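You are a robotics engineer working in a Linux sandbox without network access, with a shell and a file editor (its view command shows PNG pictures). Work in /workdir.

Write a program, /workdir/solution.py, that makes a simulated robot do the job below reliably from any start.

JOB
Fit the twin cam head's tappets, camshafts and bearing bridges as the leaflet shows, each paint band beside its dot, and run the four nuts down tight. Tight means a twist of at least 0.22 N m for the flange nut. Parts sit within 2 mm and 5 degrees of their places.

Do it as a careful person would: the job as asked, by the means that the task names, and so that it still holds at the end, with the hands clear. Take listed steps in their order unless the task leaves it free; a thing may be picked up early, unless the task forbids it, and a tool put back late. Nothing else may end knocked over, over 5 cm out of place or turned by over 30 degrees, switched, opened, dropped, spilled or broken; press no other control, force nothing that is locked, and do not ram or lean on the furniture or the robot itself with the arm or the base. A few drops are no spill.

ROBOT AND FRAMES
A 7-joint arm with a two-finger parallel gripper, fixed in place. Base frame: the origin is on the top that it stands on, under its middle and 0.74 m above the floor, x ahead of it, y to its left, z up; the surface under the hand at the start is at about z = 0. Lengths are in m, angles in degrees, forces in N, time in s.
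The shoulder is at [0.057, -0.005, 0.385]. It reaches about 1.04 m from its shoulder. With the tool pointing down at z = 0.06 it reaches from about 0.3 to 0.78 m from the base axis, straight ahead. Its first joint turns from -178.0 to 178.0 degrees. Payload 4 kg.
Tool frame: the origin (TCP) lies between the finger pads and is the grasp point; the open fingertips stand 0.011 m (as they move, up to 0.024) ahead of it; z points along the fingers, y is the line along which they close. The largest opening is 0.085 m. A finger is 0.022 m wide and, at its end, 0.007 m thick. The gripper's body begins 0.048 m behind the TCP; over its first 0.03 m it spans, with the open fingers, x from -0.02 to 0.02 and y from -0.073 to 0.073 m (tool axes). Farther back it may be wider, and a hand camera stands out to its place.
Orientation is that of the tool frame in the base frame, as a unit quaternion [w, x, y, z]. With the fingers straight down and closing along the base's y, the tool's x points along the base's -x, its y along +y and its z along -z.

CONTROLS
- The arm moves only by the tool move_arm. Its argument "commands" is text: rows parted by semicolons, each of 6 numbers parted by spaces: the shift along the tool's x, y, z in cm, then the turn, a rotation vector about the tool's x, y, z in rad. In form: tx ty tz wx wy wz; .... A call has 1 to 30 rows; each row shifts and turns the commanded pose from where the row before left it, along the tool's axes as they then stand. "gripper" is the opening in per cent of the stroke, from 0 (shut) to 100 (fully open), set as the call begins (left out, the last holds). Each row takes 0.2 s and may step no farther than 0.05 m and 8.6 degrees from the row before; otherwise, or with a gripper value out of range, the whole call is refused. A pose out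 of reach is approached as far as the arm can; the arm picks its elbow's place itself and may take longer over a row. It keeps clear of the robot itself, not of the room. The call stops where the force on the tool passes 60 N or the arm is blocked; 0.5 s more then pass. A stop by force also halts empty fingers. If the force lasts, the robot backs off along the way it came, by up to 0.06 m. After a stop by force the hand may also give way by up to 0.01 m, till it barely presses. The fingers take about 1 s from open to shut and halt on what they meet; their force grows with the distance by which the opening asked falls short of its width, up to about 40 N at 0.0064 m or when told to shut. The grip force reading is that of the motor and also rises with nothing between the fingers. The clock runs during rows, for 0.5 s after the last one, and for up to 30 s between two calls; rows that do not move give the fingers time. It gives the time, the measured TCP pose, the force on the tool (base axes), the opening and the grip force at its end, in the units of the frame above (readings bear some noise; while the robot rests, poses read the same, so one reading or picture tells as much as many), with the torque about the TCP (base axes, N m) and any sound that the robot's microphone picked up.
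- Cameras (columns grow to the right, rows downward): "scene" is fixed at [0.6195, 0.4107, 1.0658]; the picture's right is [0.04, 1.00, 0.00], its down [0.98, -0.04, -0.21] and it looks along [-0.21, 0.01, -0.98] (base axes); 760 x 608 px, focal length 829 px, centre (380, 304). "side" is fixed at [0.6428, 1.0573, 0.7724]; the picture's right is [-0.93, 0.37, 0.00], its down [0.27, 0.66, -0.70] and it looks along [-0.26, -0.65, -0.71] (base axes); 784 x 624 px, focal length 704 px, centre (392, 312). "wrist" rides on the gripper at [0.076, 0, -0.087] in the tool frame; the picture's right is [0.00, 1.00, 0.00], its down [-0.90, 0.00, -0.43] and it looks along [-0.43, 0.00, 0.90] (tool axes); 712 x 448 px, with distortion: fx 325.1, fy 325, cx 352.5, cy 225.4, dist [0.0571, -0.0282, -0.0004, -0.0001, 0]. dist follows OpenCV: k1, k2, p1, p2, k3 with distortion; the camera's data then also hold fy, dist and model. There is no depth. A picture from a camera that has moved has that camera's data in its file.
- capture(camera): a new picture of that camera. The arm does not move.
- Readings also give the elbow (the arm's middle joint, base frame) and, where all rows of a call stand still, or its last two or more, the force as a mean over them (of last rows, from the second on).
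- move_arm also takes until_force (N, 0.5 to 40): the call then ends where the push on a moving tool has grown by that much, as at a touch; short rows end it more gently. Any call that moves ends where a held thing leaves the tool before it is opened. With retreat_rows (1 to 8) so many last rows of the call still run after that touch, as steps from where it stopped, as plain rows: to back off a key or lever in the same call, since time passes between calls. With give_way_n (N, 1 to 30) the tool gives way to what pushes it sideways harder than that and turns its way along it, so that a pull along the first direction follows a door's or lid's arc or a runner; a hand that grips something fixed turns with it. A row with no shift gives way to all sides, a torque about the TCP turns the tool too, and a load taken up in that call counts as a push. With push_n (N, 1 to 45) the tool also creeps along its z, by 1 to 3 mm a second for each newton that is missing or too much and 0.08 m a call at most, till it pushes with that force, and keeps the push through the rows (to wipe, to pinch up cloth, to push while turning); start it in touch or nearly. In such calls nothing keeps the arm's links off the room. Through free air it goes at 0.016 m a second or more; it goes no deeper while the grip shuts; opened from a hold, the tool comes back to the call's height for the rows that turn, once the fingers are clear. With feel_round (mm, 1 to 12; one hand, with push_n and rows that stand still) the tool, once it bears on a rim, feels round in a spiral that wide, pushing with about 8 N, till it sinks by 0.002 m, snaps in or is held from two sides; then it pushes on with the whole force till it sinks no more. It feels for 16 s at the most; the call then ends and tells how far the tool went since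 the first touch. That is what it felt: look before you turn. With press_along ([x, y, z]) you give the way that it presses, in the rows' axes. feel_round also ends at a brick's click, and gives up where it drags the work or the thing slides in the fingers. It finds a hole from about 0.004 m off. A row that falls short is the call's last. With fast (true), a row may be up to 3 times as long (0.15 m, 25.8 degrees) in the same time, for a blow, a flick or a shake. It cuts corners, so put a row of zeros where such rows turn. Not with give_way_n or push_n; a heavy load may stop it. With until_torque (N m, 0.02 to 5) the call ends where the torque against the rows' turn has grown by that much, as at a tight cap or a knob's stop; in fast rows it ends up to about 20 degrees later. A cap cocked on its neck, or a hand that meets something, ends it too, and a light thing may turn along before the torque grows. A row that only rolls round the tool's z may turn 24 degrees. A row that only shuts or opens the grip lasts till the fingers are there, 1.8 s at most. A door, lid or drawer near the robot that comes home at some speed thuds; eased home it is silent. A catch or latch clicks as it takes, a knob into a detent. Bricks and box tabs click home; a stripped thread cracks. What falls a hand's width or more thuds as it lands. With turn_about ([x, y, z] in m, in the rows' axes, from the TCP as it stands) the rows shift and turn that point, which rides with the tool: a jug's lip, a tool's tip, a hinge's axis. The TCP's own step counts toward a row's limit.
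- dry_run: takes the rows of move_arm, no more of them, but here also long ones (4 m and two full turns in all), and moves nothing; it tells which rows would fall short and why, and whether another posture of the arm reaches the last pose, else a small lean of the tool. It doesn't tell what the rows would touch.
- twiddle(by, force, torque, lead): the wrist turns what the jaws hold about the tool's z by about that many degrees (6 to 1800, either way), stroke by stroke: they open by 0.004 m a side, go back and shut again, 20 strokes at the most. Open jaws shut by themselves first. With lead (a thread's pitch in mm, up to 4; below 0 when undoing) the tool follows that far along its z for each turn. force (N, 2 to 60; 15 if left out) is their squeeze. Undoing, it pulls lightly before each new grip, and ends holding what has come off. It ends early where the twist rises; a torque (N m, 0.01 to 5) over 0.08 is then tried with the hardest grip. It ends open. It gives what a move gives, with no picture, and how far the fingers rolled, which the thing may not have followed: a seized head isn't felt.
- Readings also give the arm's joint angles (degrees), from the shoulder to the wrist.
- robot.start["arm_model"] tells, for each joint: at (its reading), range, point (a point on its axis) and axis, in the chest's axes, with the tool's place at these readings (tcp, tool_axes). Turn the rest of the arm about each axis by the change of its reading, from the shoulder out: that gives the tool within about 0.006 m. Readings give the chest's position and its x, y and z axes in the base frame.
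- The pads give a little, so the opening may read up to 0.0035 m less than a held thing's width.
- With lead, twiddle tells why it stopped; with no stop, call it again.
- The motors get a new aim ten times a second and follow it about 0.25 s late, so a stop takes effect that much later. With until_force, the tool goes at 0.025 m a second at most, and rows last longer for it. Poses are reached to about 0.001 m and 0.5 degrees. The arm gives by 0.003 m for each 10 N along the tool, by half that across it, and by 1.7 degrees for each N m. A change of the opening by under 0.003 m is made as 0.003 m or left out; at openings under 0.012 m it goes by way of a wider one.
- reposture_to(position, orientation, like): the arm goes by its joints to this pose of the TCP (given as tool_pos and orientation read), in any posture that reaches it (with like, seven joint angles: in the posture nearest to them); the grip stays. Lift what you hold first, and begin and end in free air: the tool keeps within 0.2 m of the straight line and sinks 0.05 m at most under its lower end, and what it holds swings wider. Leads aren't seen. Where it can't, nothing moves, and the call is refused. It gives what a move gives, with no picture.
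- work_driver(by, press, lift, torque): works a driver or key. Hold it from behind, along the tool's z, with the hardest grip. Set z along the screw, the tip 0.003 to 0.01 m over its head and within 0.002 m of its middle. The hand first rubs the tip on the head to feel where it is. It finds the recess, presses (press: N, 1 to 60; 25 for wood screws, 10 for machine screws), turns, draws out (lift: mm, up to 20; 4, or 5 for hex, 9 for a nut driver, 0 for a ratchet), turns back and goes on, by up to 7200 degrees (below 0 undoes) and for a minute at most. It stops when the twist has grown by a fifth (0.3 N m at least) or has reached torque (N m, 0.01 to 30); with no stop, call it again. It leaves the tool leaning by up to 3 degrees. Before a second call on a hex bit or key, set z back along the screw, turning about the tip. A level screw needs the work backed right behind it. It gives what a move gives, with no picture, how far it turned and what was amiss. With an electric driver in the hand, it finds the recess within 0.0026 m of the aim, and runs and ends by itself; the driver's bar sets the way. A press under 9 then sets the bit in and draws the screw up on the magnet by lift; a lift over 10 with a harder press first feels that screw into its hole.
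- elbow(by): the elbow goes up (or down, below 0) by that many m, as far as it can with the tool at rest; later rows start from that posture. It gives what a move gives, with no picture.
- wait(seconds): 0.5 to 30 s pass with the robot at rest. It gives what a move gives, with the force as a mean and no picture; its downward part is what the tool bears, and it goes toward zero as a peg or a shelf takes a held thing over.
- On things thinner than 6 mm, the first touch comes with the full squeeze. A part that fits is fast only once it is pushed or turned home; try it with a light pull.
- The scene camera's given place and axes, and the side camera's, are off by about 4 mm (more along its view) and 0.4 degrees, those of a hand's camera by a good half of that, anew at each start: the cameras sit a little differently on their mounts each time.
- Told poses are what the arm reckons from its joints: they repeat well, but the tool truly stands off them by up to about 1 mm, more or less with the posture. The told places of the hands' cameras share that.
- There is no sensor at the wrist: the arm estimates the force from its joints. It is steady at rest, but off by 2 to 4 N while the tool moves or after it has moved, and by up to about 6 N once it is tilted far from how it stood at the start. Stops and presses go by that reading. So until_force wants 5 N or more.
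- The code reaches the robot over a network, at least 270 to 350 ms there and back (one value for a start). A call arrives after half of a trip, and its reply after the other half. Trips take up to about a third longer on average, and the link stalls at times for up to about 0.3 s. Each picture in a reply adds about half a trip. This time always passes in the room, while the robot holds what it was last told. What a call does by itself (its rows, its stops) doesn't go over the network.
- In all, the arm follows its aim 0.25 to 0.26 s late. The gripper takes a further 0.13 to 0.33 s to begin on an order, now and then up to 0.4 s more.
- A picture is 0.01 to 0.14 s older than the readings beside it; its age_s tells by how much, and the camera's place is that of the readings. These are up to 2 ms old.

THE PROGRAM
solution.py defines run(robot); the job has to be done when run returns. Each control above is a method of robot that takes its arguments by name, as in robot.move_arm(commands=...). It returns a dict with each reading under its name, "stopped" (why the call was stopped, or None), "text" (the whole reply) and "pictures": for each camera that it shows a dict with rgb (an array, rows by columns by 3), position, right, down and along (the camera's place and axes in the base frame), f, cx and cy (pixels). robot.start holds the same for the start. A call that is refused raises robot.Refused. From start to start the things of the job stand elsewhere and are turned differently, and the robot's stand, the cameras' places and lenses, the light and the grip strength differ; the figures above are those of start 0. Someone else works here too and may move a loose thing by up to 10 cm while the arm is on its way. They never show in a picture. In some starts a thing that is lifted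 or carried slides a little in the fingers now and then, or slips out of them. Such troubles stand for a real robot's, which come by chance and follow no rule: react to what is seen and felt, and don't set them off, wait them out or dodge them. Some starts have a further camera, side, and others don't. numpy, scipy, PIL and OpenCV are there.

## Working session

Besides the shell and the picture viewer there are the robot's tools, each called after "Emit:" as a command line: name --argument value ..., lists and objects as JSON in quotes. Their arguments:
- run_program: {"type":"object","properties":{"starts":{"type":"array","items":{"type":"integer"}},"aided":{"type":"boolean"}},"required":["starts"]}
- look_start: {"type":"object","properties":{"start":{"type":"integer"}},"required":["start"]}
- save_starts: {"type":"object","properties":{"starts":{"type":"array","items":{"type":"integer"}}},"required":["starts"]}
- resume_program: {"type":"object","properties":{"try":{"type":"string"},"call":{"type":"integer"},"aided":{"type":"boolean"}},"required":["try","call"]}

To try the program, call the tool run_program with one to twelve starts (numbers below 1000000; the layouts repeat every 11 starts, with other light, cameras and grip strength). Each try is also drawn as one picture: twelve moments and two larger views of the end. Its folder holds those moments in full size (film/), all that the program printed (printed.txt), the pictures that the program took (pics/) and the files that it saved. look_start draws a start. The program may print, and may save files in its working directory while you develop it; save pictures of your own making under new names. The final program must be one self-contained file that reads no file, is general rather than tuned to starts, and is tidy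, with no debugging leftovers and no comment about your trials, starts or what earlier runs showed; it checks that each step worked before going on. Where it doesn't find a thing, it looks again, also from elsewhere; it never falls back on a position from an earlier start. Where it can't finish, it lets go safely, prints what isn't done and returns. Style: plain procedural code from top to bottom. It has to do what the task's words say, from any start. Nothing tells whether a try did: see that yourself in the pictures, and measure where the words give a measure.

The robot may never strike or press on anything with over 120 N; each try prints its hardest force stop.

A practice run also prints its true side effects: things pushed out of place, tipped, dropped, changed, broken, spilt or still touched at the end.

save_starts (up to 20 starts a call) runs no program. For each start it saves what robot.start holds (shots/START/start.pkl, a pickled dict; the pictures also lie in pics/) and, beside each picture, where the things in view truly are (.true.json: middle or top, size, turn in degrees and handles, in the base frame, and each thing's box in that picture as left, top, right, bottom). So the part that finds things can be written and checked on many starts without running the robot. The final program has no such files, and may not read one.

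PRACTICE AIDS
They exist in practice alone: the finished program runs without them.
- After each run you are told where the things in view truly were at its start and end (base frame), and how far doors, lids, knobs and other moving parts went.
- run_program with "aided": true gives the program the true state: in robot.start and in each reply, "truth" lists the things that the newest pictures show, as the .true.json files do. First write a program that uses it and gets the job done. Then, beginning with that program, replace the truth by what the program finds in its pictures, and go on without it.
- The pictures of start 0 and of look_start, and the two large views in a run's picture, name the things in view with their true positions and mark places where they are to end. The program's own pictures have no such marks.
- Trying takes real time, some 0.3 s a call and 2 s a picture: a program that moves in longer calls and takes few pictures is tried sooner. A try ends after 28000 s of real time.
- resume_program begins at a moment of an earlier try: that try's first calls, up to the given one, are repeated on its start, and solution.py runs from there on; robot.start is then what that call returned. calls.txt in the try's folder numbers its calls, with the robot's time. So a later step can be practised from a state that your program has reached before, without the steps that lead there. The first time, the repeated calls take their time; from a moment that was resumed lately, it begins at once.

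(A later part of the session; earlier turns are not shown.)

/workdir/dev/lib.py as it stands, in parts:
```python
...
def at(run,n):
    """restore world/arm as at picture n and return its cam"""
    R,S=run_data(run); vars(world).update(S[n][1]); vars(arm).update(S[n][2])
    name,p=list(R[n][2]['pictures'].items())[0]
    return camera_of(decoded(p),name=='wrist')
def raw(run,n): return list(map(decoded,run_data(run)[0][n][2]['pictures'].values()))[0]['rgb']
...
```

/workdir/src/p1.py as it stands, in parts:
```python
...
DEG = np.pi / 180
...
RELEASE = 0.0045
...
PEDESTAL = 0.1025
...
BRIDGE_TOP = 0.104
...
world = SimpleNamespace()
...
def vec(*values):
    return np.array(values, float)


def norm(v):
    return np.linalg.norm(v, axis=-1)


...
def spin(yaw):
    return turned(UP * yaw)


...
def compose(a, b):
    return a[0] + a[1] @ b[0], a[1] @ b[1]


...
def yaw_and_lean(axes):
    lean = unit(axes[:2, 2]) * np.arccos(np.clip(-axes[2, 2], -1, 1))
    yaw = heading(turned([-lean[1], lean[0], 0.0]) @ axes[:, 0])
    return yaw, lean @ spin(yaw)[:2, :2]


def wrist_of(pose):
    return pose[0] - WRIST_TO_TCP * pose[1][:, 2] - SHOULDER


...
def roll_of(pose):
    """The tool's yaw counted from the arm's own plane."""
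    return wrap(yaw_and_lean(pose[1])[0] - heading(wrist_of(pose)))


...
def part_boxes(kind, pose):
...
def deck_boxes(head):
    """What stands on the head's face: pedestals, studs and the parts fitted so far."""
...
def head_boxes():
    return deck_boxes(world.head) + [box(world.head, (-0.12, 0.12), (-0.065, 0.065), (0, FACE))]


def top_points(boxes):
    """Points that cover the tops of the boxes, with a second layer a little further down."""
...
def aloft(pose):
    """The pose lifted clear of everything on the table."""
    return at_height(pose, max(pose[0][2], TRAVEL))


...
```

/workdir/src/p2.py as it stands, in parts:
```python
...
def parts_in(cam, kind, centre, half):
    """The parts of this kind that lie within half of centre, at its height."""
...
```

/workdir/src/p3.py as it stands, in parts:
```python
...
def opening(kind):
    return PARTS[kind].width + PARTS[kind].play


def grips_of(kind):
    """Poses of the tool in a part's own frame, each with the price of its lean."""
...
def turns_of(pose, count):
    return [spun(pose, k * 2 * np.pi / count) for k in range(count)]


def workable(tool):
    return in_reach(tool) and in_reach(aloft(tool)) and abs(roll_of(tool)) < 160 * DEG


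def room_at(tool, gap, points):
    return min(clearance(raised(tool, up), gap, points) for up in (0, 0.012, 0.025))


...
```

```bash
cd /workdir && cat src/p3.py; cat dev/tail.py dev/build.py
```

```text
# ---------------------------------------------------------------- finding things

def viewpoint(target, distance, roll):
    """A pose in reach from which the hand camera has the target in the middle of its clear view."""
    for lean in np.arange(0, 60, 4) * DEG:
        axes = attitude(heading(target - SHOULDER) + roll, lean * vec(np.cos(roll), -np.sin(roll)))
        pose = aloft((target - axes @ (CAMERA + distance * SIGHT), axes))
        if in_reach(pose):
            break
    return drawn_in(pose)


def look_at(target, distance, roll=None):
    if roll is None:
        roll = np.clip(wrist_roll(), -140 * DEG, 140 * DEG)
    travel(viewpoint(target, distance, roll))
    return snapshot()


def search_spots(near):
    """Places all over the work area, nearest first."""
    spots = [SHOULDER * [1, 1, 0] + radius * spin(angle * DEG)[:, 0]
             for radius, apart in ((0.38, 30), (0.62, 20)) for angle in range(-50, 131, apart)]
    return sorted(spots, key=lambda spot: norm(spot - near))


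def head_spots():
    if world.head:
        yield world.head[0]
    seen = head_in(snapshot('scene'), vec(0.3, 0.2, 0), 0.65)
    if seen:
        yield seen[0]
    yield from search_spots((seen or world.head or arm.pose)[0])


def find_head():
    """Look for the head where it was, then where the fixed camera has it, then everywhere."""
    for spot in head_spots():
        for roll in (None, 0.0):
            cam = look_at(vec(*spot[:2], FACE), 0.28, roll)
            seen = head_in(cam, spot, 0.22)
            if seen:
                world.head = seen
                return True
    return False


def track_head(cam):
    """Update the head's pose from a picture. Tells whether it showed about where it was."""
    for free, spans in ((freedom(x=0.0004, y=0.0004, yaw=0.1 * DEG), (0.002, 0.0015, 0.0012)),
                        (FLAT, (0.005, 0.003, 0.002, 0.0012))):
        seen = fit('head', world.head, [cam], free, spans)
        if seen.count > 35 and seen.share > 0.6:
            world.head = seen.pose
            return True
    return False


def learn_camera():
    """Measure how the hand camera sits on its mount, and its colour cast, from three views of the head."""
    for _ in range(3):
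        if not find_head():
            return False
        first = 1 if wrist_roll() > 0 else -1
        cams = [look_at(world.head[0] + FACE * UP, 0.21, first * roll * DEG) for roll in (120, 0, -120)]
        mount = world.mount
        world.head = calibrate(world.head, cams)
        checks = [fit('head', world.head, [cam]) for cam in cams]
        if all(check.share > 0.65 and norm(check.shift[:3]) < 0.001 for check in checks):
            metal = np.nanmean([mean_colour(cam, around(world.head[0] + FACE * UP, 0.012)) for cam in cams], 0)
            world.balance = (metal.mean() / metal).astype(np.float32)
            return True
        world.mount = mount
    return False


def in_plain_view(cam, point):
    return np.isfinite(colours(cam, around(point, 0.018))).all()


def survey(spot, kinds):
    """Look down on a spot and note the loose parts and the driver around it."""
    cam = without(look_at(vec(*spot[:2], 0.02), 0.33), head_boxes())
    found = [thing for kind in kinds for thing in parts_in(cam, kind, vec(*spot[:2], PARTS[kind].rest), 0.2)]
    world.loose = found + [
        old for old in world.loose
        if not (old.kind in kinds and np.abs(old.pose[0] - spot)[:2].max() < 0.17 and in_plain_view(cam, old.pose[0]))
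        and all(norm(old.pose[0] - new.pose[0]) > 0.014 for new in found)]
    world.driver = driver_in(cam, spot, 0.22) or world.driver


def loose(kind):
    return [thing for thing in world.loose if thing.kind == kind]


def survey_tray(colour):
    spot = world.trays[colour]
    if spot is not None:
        survey(spot, [kind for kind, part in PARTS.items() if part.tray == colour])


def find_trays():
    cam = snapshot('scene')
    for colour in world.trays:
        spot = tray_in(cam, colour)
        if spot is not None:
            world.trays[colour] = spot


def find_part(kind, near):
    """Search for a loose part of this kind: where it was last, on its tray, then everywhere."""
    if near is not None:
        survey(near, PARTS)
    if not loose(kind):
        find_trays()
        survey_tray(PARTS[kind].tray)
    for spot in search_spots(arm.pose[0] if near is None else near):
        if not loose(kind):
            survey(spot, PARTS)
    return bool(loose(kind))


# ---------------------------------------------------------------- planning

def opening(kind):
    return PARTS[kind].width + PARTS[kind].play


def grips_of(kind):
    """Poses of the tool in a part's own frame, each with the price of its lean."""
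    part = PARTS[kind]
    shaft = part.shape == 'camshaft'
    for pitch in np.arange(-24, 25, 3) * DEG:
        for roll in np.arange(-36, 37, 3) * DEG if shaft else [0.0]:
            for side in (0, np.pi) if shaft else [0.0]:
                bite = part.bite - (0 if shaft else 0.004 * abs(np.tan(pitch)))
                axes = attitude(side, (pitch, 0))
                position = vec(0.008 * shaft, 0, -bite) - tip_length(part.width) * axes[:, 2]
                rolled = turned([roll, 0, 0])
                yield (rolled @ position, rolled @ axes), 14 * np.hypot(pitch, roll)


def turns_of(pose, count):
    return [spun(pose, k * 2 * np.pi / count) for k in range(count)]


def workable(tool):
    return in_reach(tool) and in_reach(aloft(tool)) and abs(roll_of(tool)) < 160 * DEG


def room_at(tool, gap, points):
    return min(clearance(raised(tool, up), gap, points) for up in (0, 0.012, 0.025))


def plan_for(thing, place):
    """The cheapest way to take the thing and set it at the place on the head, or None."""
    kind = thing.kind
    others = [part for other in world.loose if other is not thing for part in part_boxes(other.kind, other.pose)]
    clutter, deck = top_points(others + world.driver + head_boxes()), top_points(deck_boxes(world.head))
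    symmetry = {'tappet': 24, 'nut': 6, 'bridge': 2, 'camshaft': 1}[PARTS[kind].shape]
    places = turns_of(place, 24 if kind == 'nut' else symmetry)
    options, now = [], wrist_roll()
    for grip, price in grips_of(kind):
        takes = [(pose, compose(pose, grip)) for pose in turns_of(thing.pose, symmetry)]
        takes = [(pose, tool, roll_of(tool)) for pose, tool in takes if workable(tool)]
        puts = [(pose, compose(world.head, compose(pose, grip))) for pose in places] if takes else []
        for put, tool in puts:
            if workable(tool):
                view = max(put[0][:2] @ (tool[1][:, 0] @ world.head[1])[:2], 0.0)
                roll = roll_of(tool)
                options += [(price + 25 * view + 0.5 * (abs(first - now) + abs(roll - first)),
                             grip, take, take_tool, put, tool) for take, take_tool, first in takes]
    rooms, refused = {}, set()
    for least in (0.004, 0.002, 0.0005):
        for _, grip, take, take_tool, put, put_tool in sorted(options, key=lambda option: option[0]):
            ends = put_tool, take_tool
            for tool, gap, points in zip(ends, (PARTS[kind].width + RELEASE, opening(kind)), (deck, clutter)):
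                if id(tool) not in rooms:
                    rooms[id(tool)] = room_at(tool, gap, points)
            if any(rooms[id(tool)] < least or id(tool) in refused for tool in ends):
                continue
            refused.update(id(tool) for tool in ends if not feasible(aloft(tool), raised(tool, -0.005)))
            if not any(id(tool) in refused for tool in ends):
                return SimpleNamespace(grip=grip, take=take, put=put)
    return None


# ---------------------------------------------------------------- picking and placing

def holding():
    return arm.gap > PARTS[world.kind].width - 0.005


def pick(thing, plan):
    """Take the thing as planned. Tells whether it is in the hand."""
    kind, pose, cams = thing.kind, plan.take, []
    free = freedom(x=0.005, y=0.005, z=0.0005, yaw=0.05 * (PARTS[kind].shape != 'tappet'))
    if not travel(aloft(compose(pose, plan.grip))):
        return False
    for height in (0.036, 0.0):
        cams.append(snapshot())
        seen = fit(kind, pose, cams, free, (0.006, 0.003, 0.002, 0.0012))
        if not convincing(seen, cams[-1]) or norm(seen.shift[:3]) > 0.008:
            return False
        pose = at_height(seen.pose, pose[0][2]) if abs(seen.shift[2]) < 0.002 else seen.pose
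        if height and move(raised(compose(pose, plan.grip), height)):
            return False
    if lower_to(compose(pose, plan.grip)) > 0.003:
        return False
    set_jaws(0)
    if abs(arm.gap - PARTS[kind].width) > 0.0025:
        set_jaws(opening(kind))
        return False
    world.kind, world.held = kind, compose(inverse(arm.pose), pose)
    return True


def measure_held(cam, least=0.0):
    """Update where the part sits in the fingers, if that has changed by more than least."""
    free = freedom(x=0.002, y=0.0003, z=0.0005, pitch=0.005)
    seen = fit(world.kind, compose(cam.tool, world.held), [cam], free)
    if seen.count > 14 and seen.share > 0.7 and norm(seen.shift[:3]) > least:
        world.held = compose(inverse(cam.tool), seen.pose)


def tool_for(put):
    return compose(compose(world.head, put), inverse(world.held))


def insert(put):
    """Lower the held part to its place on the head. Tells whether it got there."""
    part = PARTS[world.kind]
    for _ in range(3):
        if not travel(aloft(tool_for(put))) or not holding():
            return False
        cam = snapshot()
        measure_held(cam)
        if not track_head(cam):
            if find_head():
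                continue
            return False
        move(raised(tool_for(put), part.entry + 0.012))
        cam = snapshot()
        if not holding():
            return False
        measure_held(cam, 0.0015)
        if not track_head(cam):
            continue
        goal = tool_for(put)
        move(raised(goal, part.entry + 0.005))
        if lower_to(goal, 8) < part.slack or lower_to(goal, 18) < part.slack or feel_in(goal) < part.slack:
            return True
    return False


def let_go():
    set_jaws(PARTS[world.kind].width + RELEASE)
    world.held = None
    move(raised(arm.aim, 0.035))


def height_over(kind, place):
    """How far a part stands above its place on the head, or None if it does not show there."""
    cam = snapshot()
    world.fitted.append((kind, place))
    track_head(cam)
    world.fitted.pop()
    free = freedom(x=0.0003, y=0.0003, z=0.005, yaw=1.0 * (kind == 'nut'))
    seen = fit(kind, compose(world.head, place), [cam], free, (0.006, 0.003, 0.002, 0.0012))
    return seen.shift[2] if seen.count > 15 and seen.share > 0.55 else None


def fit_part(kind, place):
    """Fetch a loose part of this kind and set it at its place on the head."""
    near = None
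    for _ in range(3):
        if not loose(kind) and not find_part(kind, near):
            return False
        if abs(arm.gap - opening(kind)) > 0.002:
            set_jaws(opening(kind))
        thing = min(loose(kind), key=lambda thing: norm(thing.pose[0] - world.head[0]))
        near, plan = thing.pose[0], plan_for(thing, place)
        world.loose = [other for other in world.loose if other is not thing]
        if plan and pick(thing, plan):
            inserted = insert(plan.put)
            if inserted:
                let_go()
                height_over(kind, plan.put)
                world.fitted.append((kind, plan.put))
                return True
            elif holding():
                tool = compose(plan.take, inverse(world.held))
                travel(aloft(tool))
                move(raised(tool, 0.036))
                lower_to(tool)
                let_go()
            world.held = None
        survey(near, PARTS)
    return False


# ---------------------------------------------------------------- the nuts

def find_nut(guess):
    """Where the nut stands on its stud and how its flats are turned, or None."""
    cam = snapshot()
    guess = max((spun(guess, yaw * DEG) for yaw in range(0, 60, 6)), key=lambda pose: edge_match('nut', pose, cam))
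    seen = fit('nut', guess, [cam], freedom(x=0.003, y=0.003, yaw=0.3), (0.003, 0.002, 0.0012, 0.001))
    return seen.pose if seen.count > 20 and seen.share > 0.6 else None


def grip_on(nut):
    """The tool's pose on two flats of the nut, with the wrist wound back for a stroke."""
    yaw = yaw_and_lean(arm.aim[1])[0] + ROLL - wrist_roll()
    yaw -= (yaw - heading(nut[1][:, 0])) % (60 * DEG)
    return nut[0] + UP * (tip_length(PARTS['nut'].width) - PARTS['nut'].bite), attitude(yaw)


def on_flats():
    return abs(arm.gap - 0.0129) < 0.0009


def stroke():
    """Turn the gripped nut as far as the wrist goes. Tells whether it resisted till its corners spread the jaws."""
    if roll_by(-ROLL - wrist_roll(), -0.001, until_torque=0.22):
        for _ in range(10):
            if on_flats() and wrist_roll() > -ROLL - 10 * DEG:
                roll_by(-4 * DEG, 0)
    return not on_flats() and arm.gap > PARTS['nut'].width


def run_down(place):
    """Turn the nut down its stud, stroke by stroke, and tighten it. Tells whether it is tight."""
    nut, deeper, tight = compose(world.head, place), 0.0, False
    for _ in range(18):
        roll_by(roll_of(grip_on(nut)) - wrist_roll(), 0.005)
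        nut = find_nut(nut)
        if nut is None:
            return False
        move(raised(grip_on(nut), -deeper))
        set_jaws(0)
        if on_flats():
            before = wrist_roll()
            tight = stroke()
            angle = wrist_roll() - before
            nut = spun(at_height(nut, max(nut[0][2] + PITCH * angle / (2 * np.pi), NUT_TOP)), angle)
        if not tight and not on_flats():
            deeper += 0.0008 if arm.gap < PARTS['nut'].width else -0.0008
        set_jaws(opening('nut'))
        if tight:
            break
    move(raised(arm.aim, 0.035))
    world.fitted[-1] = 'nut', at_height(place, nut[0][2])
    height_over('nut', at_height(compose(inverse(world.head), nut), NUT_TOP))
    return tight


# ---------------------------------------------------------------- the job

def steps():
    """The leaflet's steps: each part and its place on the head."""
    sides = ('inlet', CAM_LINE), ('exhaust', -CAM_LINE)
    for side, y in sides:
        for x in BORES:
            yield side + ' tappet', (vec(x, y, TAPPET_TOP), EYE)
    for side, y in sides:
        yield side + ' camshaft', (vec(0, y, SADDLE), EYE)
    for x in (-PEDESTAL, PEDESTAL):
        yield 'bridge', (vec(x, 0, BRIDGE_TOP), spin(90 * DEG))
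    for x in (-PEDESTAL, PEDESTAL):
        for y in (-STUD_LINE, STUD_LINE):
            yield 'nut', (vec(x, y, STUD_TOP - LEAD_IN + NUT_HEIGHT), EYE)


def do_job(todo):
    if not learn_camera():
        return
    find_trays()
    for colour in ('green', 'blue'):
        survey_tray(colour)
    while todo:
        kind, place = todo[0]
        if not fit_part(kind, place) or kind == 'nut' and not run_down(place):
            return
        todo.pop(0)


def run(robot):
    arm.robot, arm.bias = robot, np.zeros(3)
    take_reading(robot.start)
    camera = told_pose(robot.start['pictures']['wrist'])
    arm.camera = CAMERA, arm.pose[1].T @ camera[1]
    arm.bias = arm.pose[0] - compose(camera, inverse(arm.camera))[0]
    take_reading(robot.start)
    reset_aim()
    vars(world).update(head=None, fitted=[], loose=[], driver=[], trays={'blue': None, 'green': None},
                       kind=None, held=None, mount=(np.zeros(3), EYE), balance=np.ones(3, np.float32))
    todo = list(steps())
    do_job(todo)
    move(at_height(arm.aim, 0.25))
    for kind, place in todo:
        print('Not done: the %s at x = %.0f mm, y = %.0f mm on the head.' % (kind, *1000 * place[0][:2]))


# ================================================================ development only
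import pickle, time, traceback, warnings, sys
warnings.simplefilter('ignore')
np.set_printoptions(precision=1, suppress=True, linewidth=220)
DEV = SimpleNamespace(log=None, n=0, pic=0, clock=0, depth=0, replay=False)
def log(*a):
    print('  ' * DEV.depth + ' '.join(str(x) for x in a), file=DEV.log, flush=True)
def show(v):
    if isinstance(v, tuple) and len(v) == 2 and isinstance(v[1], np.ndarray) and v[1].shape == (3, 3):
        if v[1][2, 2] < 0:
            y, l = yaw_and_lean(v[1]); return '<%s y%.1f l%s>' % (v[0] * 1000, y / DEG, l / DEG)
        return '<%s y%.1f>' % (v[0] * 1000, heading(v[1][:, 0]) / DEG)
    if isinstance(v, SimpleNamespace):
        if hasattr(v, 'share'):
            return '{%s %s n%d s%.2f m%.2f d%s %s}' % (v.kind, show(v.pose), v.count, v.share, v.match, v.shift[:3] * 1000, v.shift[3:] / DEG)
        if hasattr(v, 'image'): return 'pic%s' % getattr(v, 'n', '?')
        return '{' + ' '.join('%s=%s' % (k, show(x)) for k, x in vars(v).items()) + '}'
    if isinstance(v, np.ndarray): return str(v * 1000)
    if isinstance(v, (float, np.floating)): return '%.4f' % v
    if isinstance(v, dict): return '..'
    if isinstance(v, list): return '[' + ' '.join(show(x) for x in v[:4]) + ']'
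    return str(v)
class Spy:
    def __init__(self, robot):
        self.robot = robot; self.start = robot.start; self.Refused = robot.Refused
        self.f = open('replies.pkl', 'wb') if not DEV.replay else None
        self.keep('start', {}, robot.start)
    def keep(self, name, kw, r):
        if self.f:
            q = dict(r); q['pictures'] = {k: dict(p, rgb=cv2.imencode('.png', p['rgb'], [cv2.IMWRITE_PNG_COMPRESSION, 1])[1]) for k, p in (r.get('pictures') or {}).items()}
            pickle.dump((name, kw, q), self.f); self.f.flush()
    def __getattr__(self, name):
        def call(**kw):
            r = getattr(self.robot, name)(**kw); DEV.n += 1
            self.keep(name, kw, r)
            if name == 'dry_run':
                if 'every row is in reach' not in r['text']: log('#%d dry' % DEV.n, r['text'][:90].replace('\n', ' '))
                return r
            if name == 'capture': DEV.pic += 1
            else: DEV.clock = r['clock']; DEV.last = r
            return r
        return call
_follow = follow
def follow(poses, **kw):
    out = _follow(poses, **kw); r = DEV.last
    skip = ('chest', 'elbow', 'orientation', 'joint', 'clock', 'tool_pos', 'wrist_force', 'torque', 'finger_gap', 'gripper_force', 'mean force')
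    log('#%d t%.1f %dr %s e%s F%s T%.2f g%.1f/%.0f j7 %.0f' % (DEV.n, r['clock'], len(poses), show(arm.pose), (arm.pose[0] - poses[-1][0]) * 1000, arm.force, arm.twist, arm.gap * 1000, r['gripper_force'], arm.last_joint / DEG),
        ' '.join('%s=%s' % (k, show(v)) for k, v in kw.items() if k != 'touching'), ' ; '.join(l[:110] for l in r['text'].split('\n') if not l.startswith(skip)))
    return out
_snapshot = snapshot
def snapshot(name='wrist'):
    before = arm.pose
    cam = _snapshot(name); cam.n = DEV.n
    log('#%d pic %s settle%s e%s' % (DEV.n, name, (arm.pose[0] - before[0]) * 1000, (arm.pose[0] - arm.aim[0]) * 1000))
    if not DEV.replay:
        pickle.dump((DEV.n, {k: v for k, v in vars(world).items()}, {k: v for k, v in vars(arm).items() if k != 'robot'}), DEV.states); DEV.states.flush()
    return cam
def traced(name, enter=True):
    f = globals()[name]
    def g(*a, **kw):
        caller = sys._getframe(1).f_code.co_name
        if name == 'fit' and caller in ('<listcomp>', 'parts_in', 'head_in'): return f(*a, **kw)
        if enter: log('>', name, *[show(x) for x in a]); DEV.depth += 1
        try: out = f(*a, **kw)
        finally: DEV.depth -= enter
        if name in ('parts_in', 'driver_in') and not out: return out
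        log('<', name, caller if name == 'fit' else '', show(out))
        return out
    globals()[name] = g
for _n in TRACE_ENTER: traced(_n)
for _n in TRACE_EXIT: traced(_n, False)
_run = run
def run(robot):
    DEV.log = DEV.log or open('log.txt', 'w'); t0 = time.time()
    if not DEV.replay: DEV.states = open('states.pkl', 'wb')
    try:
        _run(Spy(robot))
    except Exception:
        log(traceback.format_exc()); print(traceback.format_exc()[-600:])
    log('END mount', world.mount[0] * 1000, turn_of(world.mount[1]) / DEG * 10, 'balance', world.balance * 100)
    print('robot time %.0f, calls %d, pics %d, real %.0f' % (DEV.clock, DEV.n, DEV.pic, time.time() - t0))
import sys,re
src=''.join(open('/workdir/src/%s.py'%f).read() for f in ('p1','p2','p3'))
def dev_source(extra=''):
    names=set(re.findall(r'^def (\w+)',src,re.M))
    enter=[n for n in 'learn_camera find_head survey find_part fit_part pick insert run_down tighten put_back seat recover stand_up'.split() if n in names]
    exit_=[n for n in 'fit parts_in plan_for head_in tray_in calibrate height_over find_nut lower_to feel_in'.split() if n in names]
    return src+'\nTRACE_ENTER=%r\nTRACE_EXIT=%r\n'%(enter,exit_)+open('/workdir/dev/tail.py').read()+extra
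if __name__=='__main__':
    if sys.argv[1:]==['final']: out=src
    else: out=dev_source(''.join('\n'+open(f).read() for f in sys.argv[1:]))
    compile(out,'solution','exec'); open('/workdir/solution.py','w').write(out); print(len(out.split('\n')),'lines')
```

```bash
cd /workdir && cat dev/lib.py dev/pics.py; cat dev/smoke.py; ls runs/016_start1 runs/016_start1/* | head -60
```

```text
import pickle, glob, json, time
for f in ('p1','p2','p3'): exec(compile(open('/workdir/src/%s.py'%f).read(),f,'exec'))
np.set_printoptions(precision=4, suppress=True, linewidth=200)
def load(f): return pickle.load(open(f,'rb'))
arm.bias=np.zeros(3); world.mount=(np.zeros(3),np.eye(3)); world.balance=np.ones(3,np.float32); world.fitted=[]; world.held=None
def truth_of(s):
    T={}
    for f in glob.glob(f'/workdir/shots/{s}/pics/*.true.json'):
        for t in json.load(open(f))['things']: T[(t['name'],tuple(t['centre']))]=t
    return list(T.values())
def draw(cam,things,name=None,sc=2):
    im=np.nan_to_num(cam.image,nan=128).clip(0,255).astype(np.uint8)[:,:,::-1]; im=cv2.resize(im,None,fx=sc,fy=sc,interpolation=cv2.INTER_CUBIC)
    for k,pose in things:
        for u,v in project(cam,outline_of(k,pose,cam)[:,0]): cv2.circle(im,(int(round((u+.5)*sc-.5)),int(round((v+.5)*sc-.5))),1,(0,255,255),-1)
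    if name: cv2.imwrite(name,im)
    return im
def cam_from(f,gap=None):
    p=load(f); arm.pose=(p['p'],p['R']); arm.gap=p.get('gap',0.0852) if gap is None else gap
    return camera_of(p,True)
def stream(f):
    out=[]
    with open(f,'rb') as h:
        while True:
            try: out.append(pickle.load(h))
            except EOFError: return out
import warnings; warnings.simplefilter('ignore')
_cache={}
def run_data(run):
    if run not in _cache: _cache[run]=(stream('/workdir/runs/%s/replies.pkl'%run),{s[0]:s for s in stream('/workdir/runs/%s/states.pkl'%run)})
    return _cache[run]
def decoded(p): return dict(p,rgb=cv2.imdecode(p['rgb'],cv2.IMREAD_COLOR))
def at(run,n):
    """restore world/arm as at picture n and return its cam"""
    R,S=run_data(run); vars(world).update(S[n][1]); vars(arm).update(S[n][2])
    name,p=list(R[n][2]['pictures'].items())[0]
    return camera_of(decoded(p),name=='wrist')
def raw(run,n): return list(map(decoded,run_data(run)[0][n][2]['pictures'].values()))[0]['rgb']
def sheet(ims,cols,name='/workdir/w/a.png'):
    H=max(i.shape[0] for i in ims);W=max(i.shape[1] for i in ims)
    ims=[cv2.copyMakeBorder(i,0,H-i.shape[0],0,W-i.shape[1],0) for i in ims]
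    while len(ims)%cols: ims.append(np.zeros_like(ims[0]))
    cv2.imwrite(name,np.vstack([np.hstack(ims[k:k+cols]) for k in range(0,len(ims),cols)]))
def sh(t): return '{%s %s y%.1f n%d s%.2f m%.2f d%s %s}'%(t.kind,(t.pose[0]*1000).round(1),heading(t.pose[1][:,0])/DEG,t.count,t.share,t.match,(t.shift[:3]*1000).round(1),(t.shift[3:]/DEG).round(1))
# usage: pics.py run cols scale n[@x0,y0,x1,y1] ...   -> w/a.png
import sys
exec(open('/workdir/dev/lib.py').read())
run,cols,sc=sys.argv[1],int(sys.argv[2]),float(sys.argv[3]); ims=[]
for a in sys.argv[4:]:
    r=run
    if ':' in a: r,a=a.split(':')
    n,*c=a.split('@'); im=raw(r,int(n))[:,:,::-1]
    if c: x0,y0,x1,y1=map(int,c[0].split(',')); im=im[y0:y1,x0:x1]
    im=cv2.resize(im,None,fx=sc,fy=sc,interpolation=cv2.INTER_CUBIC if sc>1 else cv2.INTER_AREA)
    cv2.putText(im,(r[9:]+' ' if r!=run else '')+n,(4,16),0,.55,(0,255,255),2); ims.append(im)
sheet(ims,cols)
"""Kinematic smoke test: real code paths, ideal perception results."""
import sys,os,pickle,numpy as np
sys.path.insert(0,'/workdir/dev'); import build
os.makedirs('/workdir/w/smoke',exist_ok=True); os.chdir('/workdir/w/smoke')
G={'__name__':'sol'}; exec(compile(build.dev_source(),'solution','exec'),G); globals().update({k:v for k,v in G.items() if not k.startswith('__')})
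import json,glob
S=int(sys.argv[1]); st=pickle.load(open(f'/workdir/shots/{S}/start.pkl','rb'))
T={}
for f in glob.glob(f'/workdir/shots/{S}/pics/*.true.json'):
    for t in json.load(open(f))['things']: T[(t['name'],tuple(t['centre']))]=t
T=list(T.values()); h=[t for t in T if t['name']=='twin cam head'][0]; H=(vec(*h['centre'][:2],0),spin(h['yaw']*DEG))
L=[]
for t in T:
    k={'bearing bridge':'bridge','flange nut':'nut'}.get(t['name'],t['name'])
    if k in PARTS:
        A=spin((t['yaw']+90*(k=='bridge')+30*(k=='nut'))*DEG); L.append(SimpleNamespace(kind=k,pose=(vec(*t['centre'][:2],PARTS[k].rest)-0.008*A[:,0]*('cam' in k),A)))
N=[t for t in L if t.kind=='nut']
if len(N)>1: L.append(SimpleNamespace(kind='nut',pose=(2*N[-1].pose[0]-N[-2].pose[0],N[0].pose[1])))
class Fake:
    Refused=Exception; start=st
    def __init__(s):
        w,x,y,z=st['orientation']; s.P=(vec(*st['tool_pos']),Rotation.from_quat([x,y,z,w]).as_matrix()); s.gap=.085; s.t=0; s.j=st['joint angles'][6]*DEG; s.turns=0; s.tw=0
        s.rel=(CAMERA,s.P[1].T@told_pose(st['pictures']['wrist'])[1])
    def dry_run(s,commands):
        assert len(commands.split(';'))<=30; return {'text':'every row is in reach'}
    def capture(s,camera):
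        p=dict(st['pictures'][camera]); s.t+=.55
        if camera=='wrist': c=compose(s.P,s.rel); p['position']=c[0]; p['right'],p['down'],p['along']=c[1].T
        return {'pictures':{camera:p},'text':''}
    def move_arm(s,commands,gripper=None,**kw):
        rows=[np.array(r.split(),float) for r in commands.split(';')]; assert len(rows)<=30; stopped=None
        if gripper is not None:
            s.t+=1.2; s.gap=gripper*STROKE/100
            if gripper==0:
                near=[t for t in L if norm(t.pose[0]-s.P[0])<.035]
                s.gap=PARTS[near[0].kind].width if near else .013
                if near: L[:]=[t for t in L if t is not near[0]]; s.turns=0
        for v in rows:
            pure=not np.any(np.abs(v[:5])>1e-5)
            assert norm(v[:3])<=5 and norm(v[3:])<=(24 if pure else 8.6)*DEG,v
            r0=roll_of(s.P); s.P=compose(s.P,(v[:3]/100,turned(v[3:]))); s.j+=wrap(roll_of(s.P)-r0)*.75; s.t+=.2*max(1,abs(v[5])/DEG/12)
            assert abs(s.j)<176*DEG,s.j/DEG
            if s.gap<.014 and pure: s.turns+=v[5]
            s.tw=min(max(0,s.turns/DEG-2180)*.023,.5)
            if s.gap<.0135 and s.turns>2200*DEG: s.gap=.014
            if s.tw>kw.get('until_torque',9): stopped='twist as was asked'; s.turns=2180*DEG; s.tw=0; s.gap=.013; break
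        s.t+=.85; x,y,z,w=Rotation.from_matrix(s.P[1]).as_quat()
        return dict(st,tool_pos=s.P[0],orientation=[w,x,y,z],finger_gap=s.gap,clock=s.t,stopped=stopped,text='',pictures={},torque=[0,0,s.tw],**{'joint angles':[0]*6+[s.j/DEG]})
def ideal(name,f):
    real=G[name]
    def g(*a,**k): return f(real(*a,**k),*a,**k)
    G[name]=g
def good(kind,pose): return SimpleNamespace(kind=kind,pose=pose,shift=np.zeros(6),spread=np.zeros(6),count=200,share=1,match=1)
G['head_in']=lambda *a:H; G['calibrate']=lambda *a:H
ideal('fit',lambda r,kind,pose,*a,**k:good(kind,pose)); ideal('convincing',lambda *a:True); ideal('mean_colour',lambda *a:np.full(3,100.))
G['parts_in']=lambda cam,kind,c,half:[good(t.kind,t.pose) for t in L if t.kind==kind and norm(t.pose[0]-c)<half]
G['DEV'].replay=True
G['run'](Fake())
runs/016_start1/calls.txt
runs/016_start1/film.png
runs/016_start1/log.txt
runs/016_start1/printed.txt
runs/016_start1/replies.pkl
runs/016_start1/solution.py
runs/016_start1/states.pkl

runs/016_start1:
calls.txt
film
film.png
log.txt
pics
printed.txt
replies.pkl
solution.py
states.pkl

runs/016_start1/film:
00_0s.png
01_16s.png
02_38s.png
03_56s.png
04_76s.png
05_100s.png
06_121s.png
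07_155s.png
08_183s.png
09_207s.png
10_256s.png
11_299s.png

runs/016_start1/pics:
000_scene.json
000_scene.png
000_side.json
000_side.png
000_wrist.json
000_wrist.png
001_scene.json
001_scene.png
003_wrist.json
003_wrist.png
006_wrist.json
006_wrist.png
008_wrist.json
008_wrist.png
011_wrist.json
011_wrist.png
012_scene.json
012_scene.png
014_wrist.json
014_wrist.png
017_wrist.json
017_wrist.png
023_wrist.json
023_wrist.png
025_wrist.json
025_wrist.png
```

```bash
cd /workdir && tail -n 70 runs/016_start1/log.txt | cut -c1-260
```

```text
    #172 pic wrist settle[ 0.   0.1 -0. ] e[ 0.4  0.  -0.1]
    < fit measure_held {inlet camshaft <[383.2 384.6 112.1] y171.5> n40 s1.00 m0.69 d[ 0.1 -0.   0.2] [0.  0.1 0. ]}
    < fit track_head {head <[386.8 412.6   0. ] y171.2> n118 s0.79 m0.69 d[-0.  -0.4  0. ] [-0.  0. -0.]}
    #173 t257.9 1r <[375.2 386.1 121.9] y171.5 l[3.2 0.2]> e[0.2 0.  0.1] F[-2.4  0.2 -3.8] T-0.26 g19.5/34 j7 97  
    #174 t259.8 5r <[375.4 386.  103.1] y171.3 l[3.2 0.2]> e[ 0.4 -0.1  0.3] F[-2.4 -1.4 -2.6] T-0.14 g19.8/34 j7 96 until_force=8 
    < lower_to  0.0003
  < insert  True
  #175 t261.3 1r <[375.4 386.  103.1] y171.3 l[ 3.1 -0.1]> e[ 0.4 -0.1  0.3] F[-2.5 -0.8  0.3] T-0.05 g24.0/0 j7 96 gap=0.0245 
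  #176 t262.5 2r <[375.4 386.6 138.9] y171.3 l[ 3.1 -0.2]> e[0.4 0.5 1.1] F[-1.5  1.1 -0.5] T-0.27 g24.0/0 j7 97  
  #177 pic wrist settle[-0.3 -0.1 -0.8] e[0.  0.2 0.2]
  < fit track_head {head <[386.7 412.4   0. ] y171.2> n141 s0.86 m0.69 d[ 0.1  0.2 -0. ] [-0.  0. -0.]}
  < fit height_over {inlet camshaft <[382.5 384.8  85.7] y171.2> n128 s0.83 m0.61 d[-0.  -0.  -0.3] [ 0.  0. -0.]}
  < height_over  -0.0003
< fit_part  True
> fit_part exhaust camshaft <[  0. -28.  86.] y0.0>
  #178 t264.6 1r <[375.1 386.5 137.8] y171.3 l[ 3.2 -0.1]> e[ 0.1  0.2 -0.1] F[-1.6  0.9 -0.3] T-0.26 g28.2/0 j7 97 gap=0.0280 
  < plan_for  {grip=<[ 5.5  0.  16.6] y0.0 l[6. 0.]> take=<[372.9 664.6  32. ] y85.2> put=<[  0. -28.  86.] y0.0>}
  > pick {exhaust camshaft <[372.9 664.6  32. ] y85.2> n177 s0.94 m0.60 d[-0.7  1.4  0. ] [ 0.   0.  -0.8]} {grip=<[ 5.5  0.  16.6] y0.0 l[6. 0.]> take=<[372.9 664.6  32. ] y85.2> put=<[  0. -28.  86.] y0.0>}
    #181 t269.1 14r <[372.5 670.3 170.7] y85.4 l[ 6.  -0.2]> e[-0.9  0.2  0.7] F[-2.2  0.2  2.5] T-0.21 g28.2/0 j7 18  
    #182 pic wrist settle[ 0.1 -0.4 -0.4] e[-0.3 -0.1  0.2]
    < fit pick {exhaust camshaft <[373.  664.2  32.2] y85.3> n188 s1.00 m0.63 d[-0.4 -0.1  0.2] [-0.   0.   0.1]}
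    #183 t271.3 4r <[373.  669.3  84.6] y85.4 l[ 5.9 -0.2]> e[-0.4 -0.4 -0.1] F[-0.6 -0.1 -0.2] T-0.13 g28.2/0 j7 18  
    #184 pic wrist settle[0.  0.4 0.3] e[-0.2  0.   0.1]
    < fit pick {exhaust camshaft <[373.  664.4  32.8] y85.3> n332 s0.94 m0.60 d[0.2 0.1 0.8] [ 0.  0. -0.]}
    #185 t274.6 10r <[373.  669.4  48.6] y85.4 l[ 5.9 -0.2]> e[-0.4 -0.5 -0. ] F[-0.9 -0.6  0.7] T-0.10 g28.2/0 j7 18 until_force=7 
    < lower_to  -0.0000
    #186 t276.2 1r <[373.5 669.5  49.1] y85.4 l[ 6.  -0.2]> e[ 0.1 -0.4  0.5] F[ 0.4 -0.4  0.9] T-0.15 g19.8/34 j7 18 gap=0 
  < pick  True
  > insert <[  0. -28.  86.] y0.0>
    #187 t280.4 17r <[386.3 440.8 168.9] y171.3 l[ 6.1 -0.2]> e[ 0.4 -0.2 -1.1] F[-2.  -0.1 -4.2] T-0.21 g19.8/33 j7 102  
    #188 pic wrist settle[0.6 0.3 0.4] e[ 0.5  0.1 -0.3]
    < fit measure_held {exhaust camshaft <[392.8 440.3 152.3] y171.1> n41 s1.00 m0.72 d[-0.8 -0.2  0.2] [-0.   0.2 -0. ]}
    < fit track_head {head <[387.1 412.6   0. ] y171.2> n77 s0.83 m0.67 d[-0.3 -0.2 -0. ] [ 0. -0.  0.]}
    #189 t282.4 3r <[385.9 440.3 128.8] y171.3 l[ 6.1 -0.2]> e[ 0.4 -0.8 -0.2] F[-0.7  1.2 -3.7] T-0.23 g19.8/34 j7 100  
    #190 pic wrist settle[-0.2 -0.1  0.1] e[ 0.1 -0.5 -0.1]
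    < fit measure_held {exhaust camshaft <[391.5 439.4 112. ] y171.1> n41 s1.00 m0.73 d[ 0.  -0.   0.1] [0.  0.1 0. ]}
    < fit track_head {head <[386.9 412.4   0. ] y171.2> n50 s0.75 m0.67 d[ 0.1  0.2 -0. ] [0. 0. 0.]}
    #191 t284.0 1r <[385.6 440.5 122.4] y171.3 l[ 6.  -0.3]> e[ 0.3 -0.4  0.4] F[-0.3 -0.3 -5.3] T-0.19 g19.8/34 j7 100  
    #192 t285.8 5r <[385.4 441.  103.1] y171.3 l[ 6.  -0.3]> e[0.1 0.1 0.1] F[-0.5  0.6 -4.7] T-0.06 g19.8/33 j7 100 until_force=8 
    < lower_to  0.0001
  < insert  True
  #193 t287.5 1r <[385.4 440.9 103.1] y171.2 l[ 6.  -0.3]> e[ 0.1 -0.   0.1] F[-2.   0.8  0.1] T-0.05 g24.0/0 j7 100 gap=0.0245 
  #194 t288.7 2r <[385.1 441.2 138.8] y171.2 l[ 5.9 -0.3]> e[-0.2  0.3  0.8] F[-1.8 -0.8 -0.1] T-0.24 g24.0/0 j7 100  
  #195 pic wrist settle[-0.  -0.1 -0.4] e[-0.1  0.1  0.2]
  < fit track_head {head <[387.3 412.    0. ] y171.2> n56 s0.68 m0.73 d[-0.4  0.3  0. ] [-0. -0.  0.]}
  < fit height_over {exhaust camshaft <[391.5 439.9  85.6] y171.2> n141 s0.92 m0.66 d[ 0.2 -0.2 -0.4] [-0.  0. -0.]}
  < height_over  -0.0004
< fit_part  True
> fit_part bridge <[-102.5    0.   104. ] y90.0>
  < plan_for  None
  > survey [409.8 623.   23. ] ..
    #196 t291.9 8r <[391.2 608.7 251.3] y-178.5 l[-1.8 -3.5]> e[-0.5  0.1 -0.6] F[-2.2  0.4 -0.6] T-0.22 g24.0/0 j7 109  
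    #197 pic wrist settle[ 0.3 -0.   0.2] e[-0.2  0.  -0.2]
    < parts_in  [{bridge <[443.  620.5  23. ] y-94.7> n108 s1.00 m0.87 d[-0.1  0.   0. ] [ 0.  -0.   0.2]} {bridge <[409.2 623.4  23. ] y85.4> n108 s1.00 m0.87 d[0.2 0.1 0. ] [-0.  -0.   0.3]}]
  < survey  None
  < plan_for  None
  > survey [409.2 623.4  23. ] ..
    #198 t294.4 1r <[391.6 608.4 251.7] y-179.1 l[-1.7 -3.5]> e[ 0.5 -0.7 -0.3] F[-2.4  0.6 -0.3] T-0.17 g24.0/0 j7 109  
    #199 pic wrist settle[-0.1  0.  -0.2] e[ 0.2 -0.4 -0.3]
    < parts_in  [{bridge <[409.4 623.2  23. ] y85.3> n108 s1.00 m0.87 d[ 0.1 -0.1  0. ] [-0.  -0.   0.2]} {bridge <[443.2 620.3  23. ] y-94.6> n108 s1.00 m0.86 d[0.4 0.2 0. ] [0.  0.  0.3]}]
  < survey  None
  < plan_for  None
  > survey [409.4 623.2  23. ] ..
    #200 t296.7 1r <[391.4 609.3 251.4] y180.0 l[-1.8 -3.6]> e[ 0.1  0.3 -0.5] F[-2.6  0.5  0. ] T-0.18 g24.0/0 j7 108  
    #201 pic wrist settle[-0.2 -0.1  0.1] e[-0.   0.1 -0.2]
    < parts_in  [{bridge <[409.3 623.2  23. ] y85.3> n108 s1.00 m0.87 d[ 0.3 -0.1  0. ] [-0.  -0.  -0.3]} {bridge <[443.2 620.4  23. ] y-94.6> n108 s1.00 m0.87 d[0.1 0.3 0. ] [ 0.   0.  -0.2]}]
  < survey  None
< fit_part  False
#202 t299.0 1r <[391.6 609.5 250.7] y180.0 l[-1.8 -3.6]> e[0.3 0.4 0.7] F[-2.3  0.5  0.5] T-0.11 g24.0/0 j7 108  
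END mount [-1.2  4.4  1.2] [-0.7  0.4  0.8] balance [103.1  99.9  97.2]
```

View /workdir/start0/pics/000_scene.png

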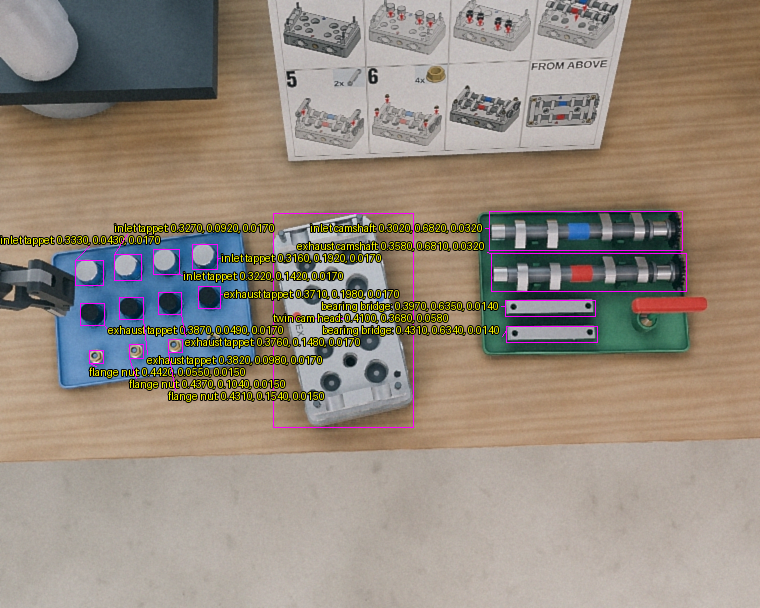

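```bash
cd /workdir && cat > w/t20.py <<'E'
exec(open('/workdir/dev/lib.py').read())
cam=at('016_start1',197)
print(world.head, [ (b[0][0],b[1]) for b in world.driver])
th=parts_in(cam,'bridge',vec(.41,.62,.023),.2)
world.loose=th
place=(vec(-PEDESTAL,0,BRIDGE_TOP),spin(90*DEG))
thing=min(th,key=lambda t:norm(t.pose[0]-world.head[0]))
kind='bridge'
others = [part for other in world.loose if other is not thing for part in part_boxes(other.kind, other.pose)]
clutter, deck = top_points(others + world.driver + head_boxes()), top_points(deck_boxes(world.head))
for grip,price in grips_of(kind):
    s='%.0f '%(yaw_and_lean(grip[1])[1][0]/DEG)
    for pose in turns_of(thing.pose,2):
        tool=compose(pose,grip); s+=' take w%d r%.0f room %.1f reach %.3f %.3f|'%(workable(tool),roll_of(tool)/DEG,1000*room_at(tool,opening(kind),clutter),norm(wrist_of(tool)),norm(wrist_of(aloft(tool))))
    for pose in turns_of(place,2):
        tool=compose(world.head,compose(pose,grip)); s+=' put w%d r%.0f room %.1f|'%(workable(tool),roll_of(tool)/DEG,1000*room_at(tool,0.016+RELEASE,deck))
    print(s)
cv2.imwrite('/workdir/w/a.png',raw('016_start1',197)[:,:,::-1])
E
python3 w/t20.py
```

```text
(array([0.3873, 0.412 , 0.    ]), array([[-0.9883, -0.1527,  0.    ],
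       [ 0.1527, -0.9883,  0.    ],
       [ 0.    ,  0.    ,  1.    ]])) [(array([0.4394, 0.7455, 0.0975]), array([0.05  , 0.011 , 0.0125])), (array([0.4394, 0.7455, 0.0175]), array([0.013 , 0.013 , 0.0175]))]
-24  take w0 r21 room 0.0 reach 0.842 0.842| take w1 r-150 room 0.5 reach 0.597 0.598| put w1 r-132 room 0.0| put w1 r31 room 1.6|
-21  take w0 r21 room 0.0 reach 0.827 0.828| take w1 r-151 room 0.5 reach 0.611 0.612| put w1 r-133 room 0.3| put w1 r32 room 1.9|
-18  take w0 r22 room 0.0 reach 0.811 0.813| take w1 r-151 room 0.5 reach 0.625 0.627| put w1 r-134 room 0.6| put w1 r33 room 2.2|
-15  take w0 r22 room 0.0 reach 0.795 0.798| take w1 r-152 room 0.5 reach 0.639 0.643| put w1 r-136 room 0.8| put w1 r34 room 2.5|
-12  take w0 r22 room 0.0 reach 0.779 0.783| take w1 r-153 room 0.5 reach 0.654 0.658| put w1 r-137 room 0.9| put w1 r35 room 2.9|
-9  take w0 r23 room 0.0 reach 0.763 0.768| take w1 r-154 room 0.5 reach 0.669 0.674| put w1 r-138 room 0.9| put w1 r35 room 2.8|
-6  take w0 r23 room 0.4 reach 0.747 0.752| take w1 r-154 room 0.5 reach 0.684 0.689| put w1 r-139 room 1.0| put w1 r36 room 2.2|
-3  take w0 r24 room 0.5 reach 0.731 0.737| take w1 r-155 room 0.5 reach 0.700 0.705| put w1 r-140 room 1.1| put w1 r37 room 1.7|
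0  take w1 r25 room 0.5 reach 0.716 0.721| take w1 r-155 room 0.5 reach 0.716 0.721| put w1 r-142 room 1.2| put w1 r38 room 1.2|
3  take w1 r25 room 0.5 reach 0.700 0.705| take w0 r-156 room 0.5 reach 0.731 0.737| put w1 r-143 room 1.7| put w1 r40 room 1.1|
6  take w1 r26 room 0.5 reach 0.684 0.689| take w0 r-157 room 0.5 reach 0.747 0.752| put w1 r-144 room 2.2| put w1 r41 room 1.0|
9  take w1 r26 room 0.5 reach 0.669 0.674| take w0 r-157 room 0.5 reach 0.763 0.768| put w1 r-145 room 2.8| put w1 r42 room 0.9|
12  take w1 r27 room 0.5 reach 0.654 0.658| take w0 r-158 room 0.0 reach 0.779 0.783| put w1 r-145 room 2.9| put w1 r43 room 0.9|
15  take w1 r28 room 0.5 reach 0.639 0.643| take w0 r-158 room 0.0 reach 0.795 0.798| put w1 r-146 room 2.5| put w1 r44 room 0.8|
18  take w1 r29 room 0.5 reach 0.625 0.627| take w0 r-158 room 0.0 reach 0.811 0.813| put w1 r-147 room 2.2| put w1 r46 room 0.6|
21  take w1 r29 room 0.5 reach 0.611 0.612| take w0 r-159 room 0.0 reach 0.827 0.828| put w1 r-148 room 1.9| put w1 r47 room 0.3|
24  take w1 r30 room 0.5 reach 0.597 0.598| take w0 r-159 room 0.0 reach 0.842 0.842| put w1 r-149 room 1.6| put w1 r48 room 0.0|
```

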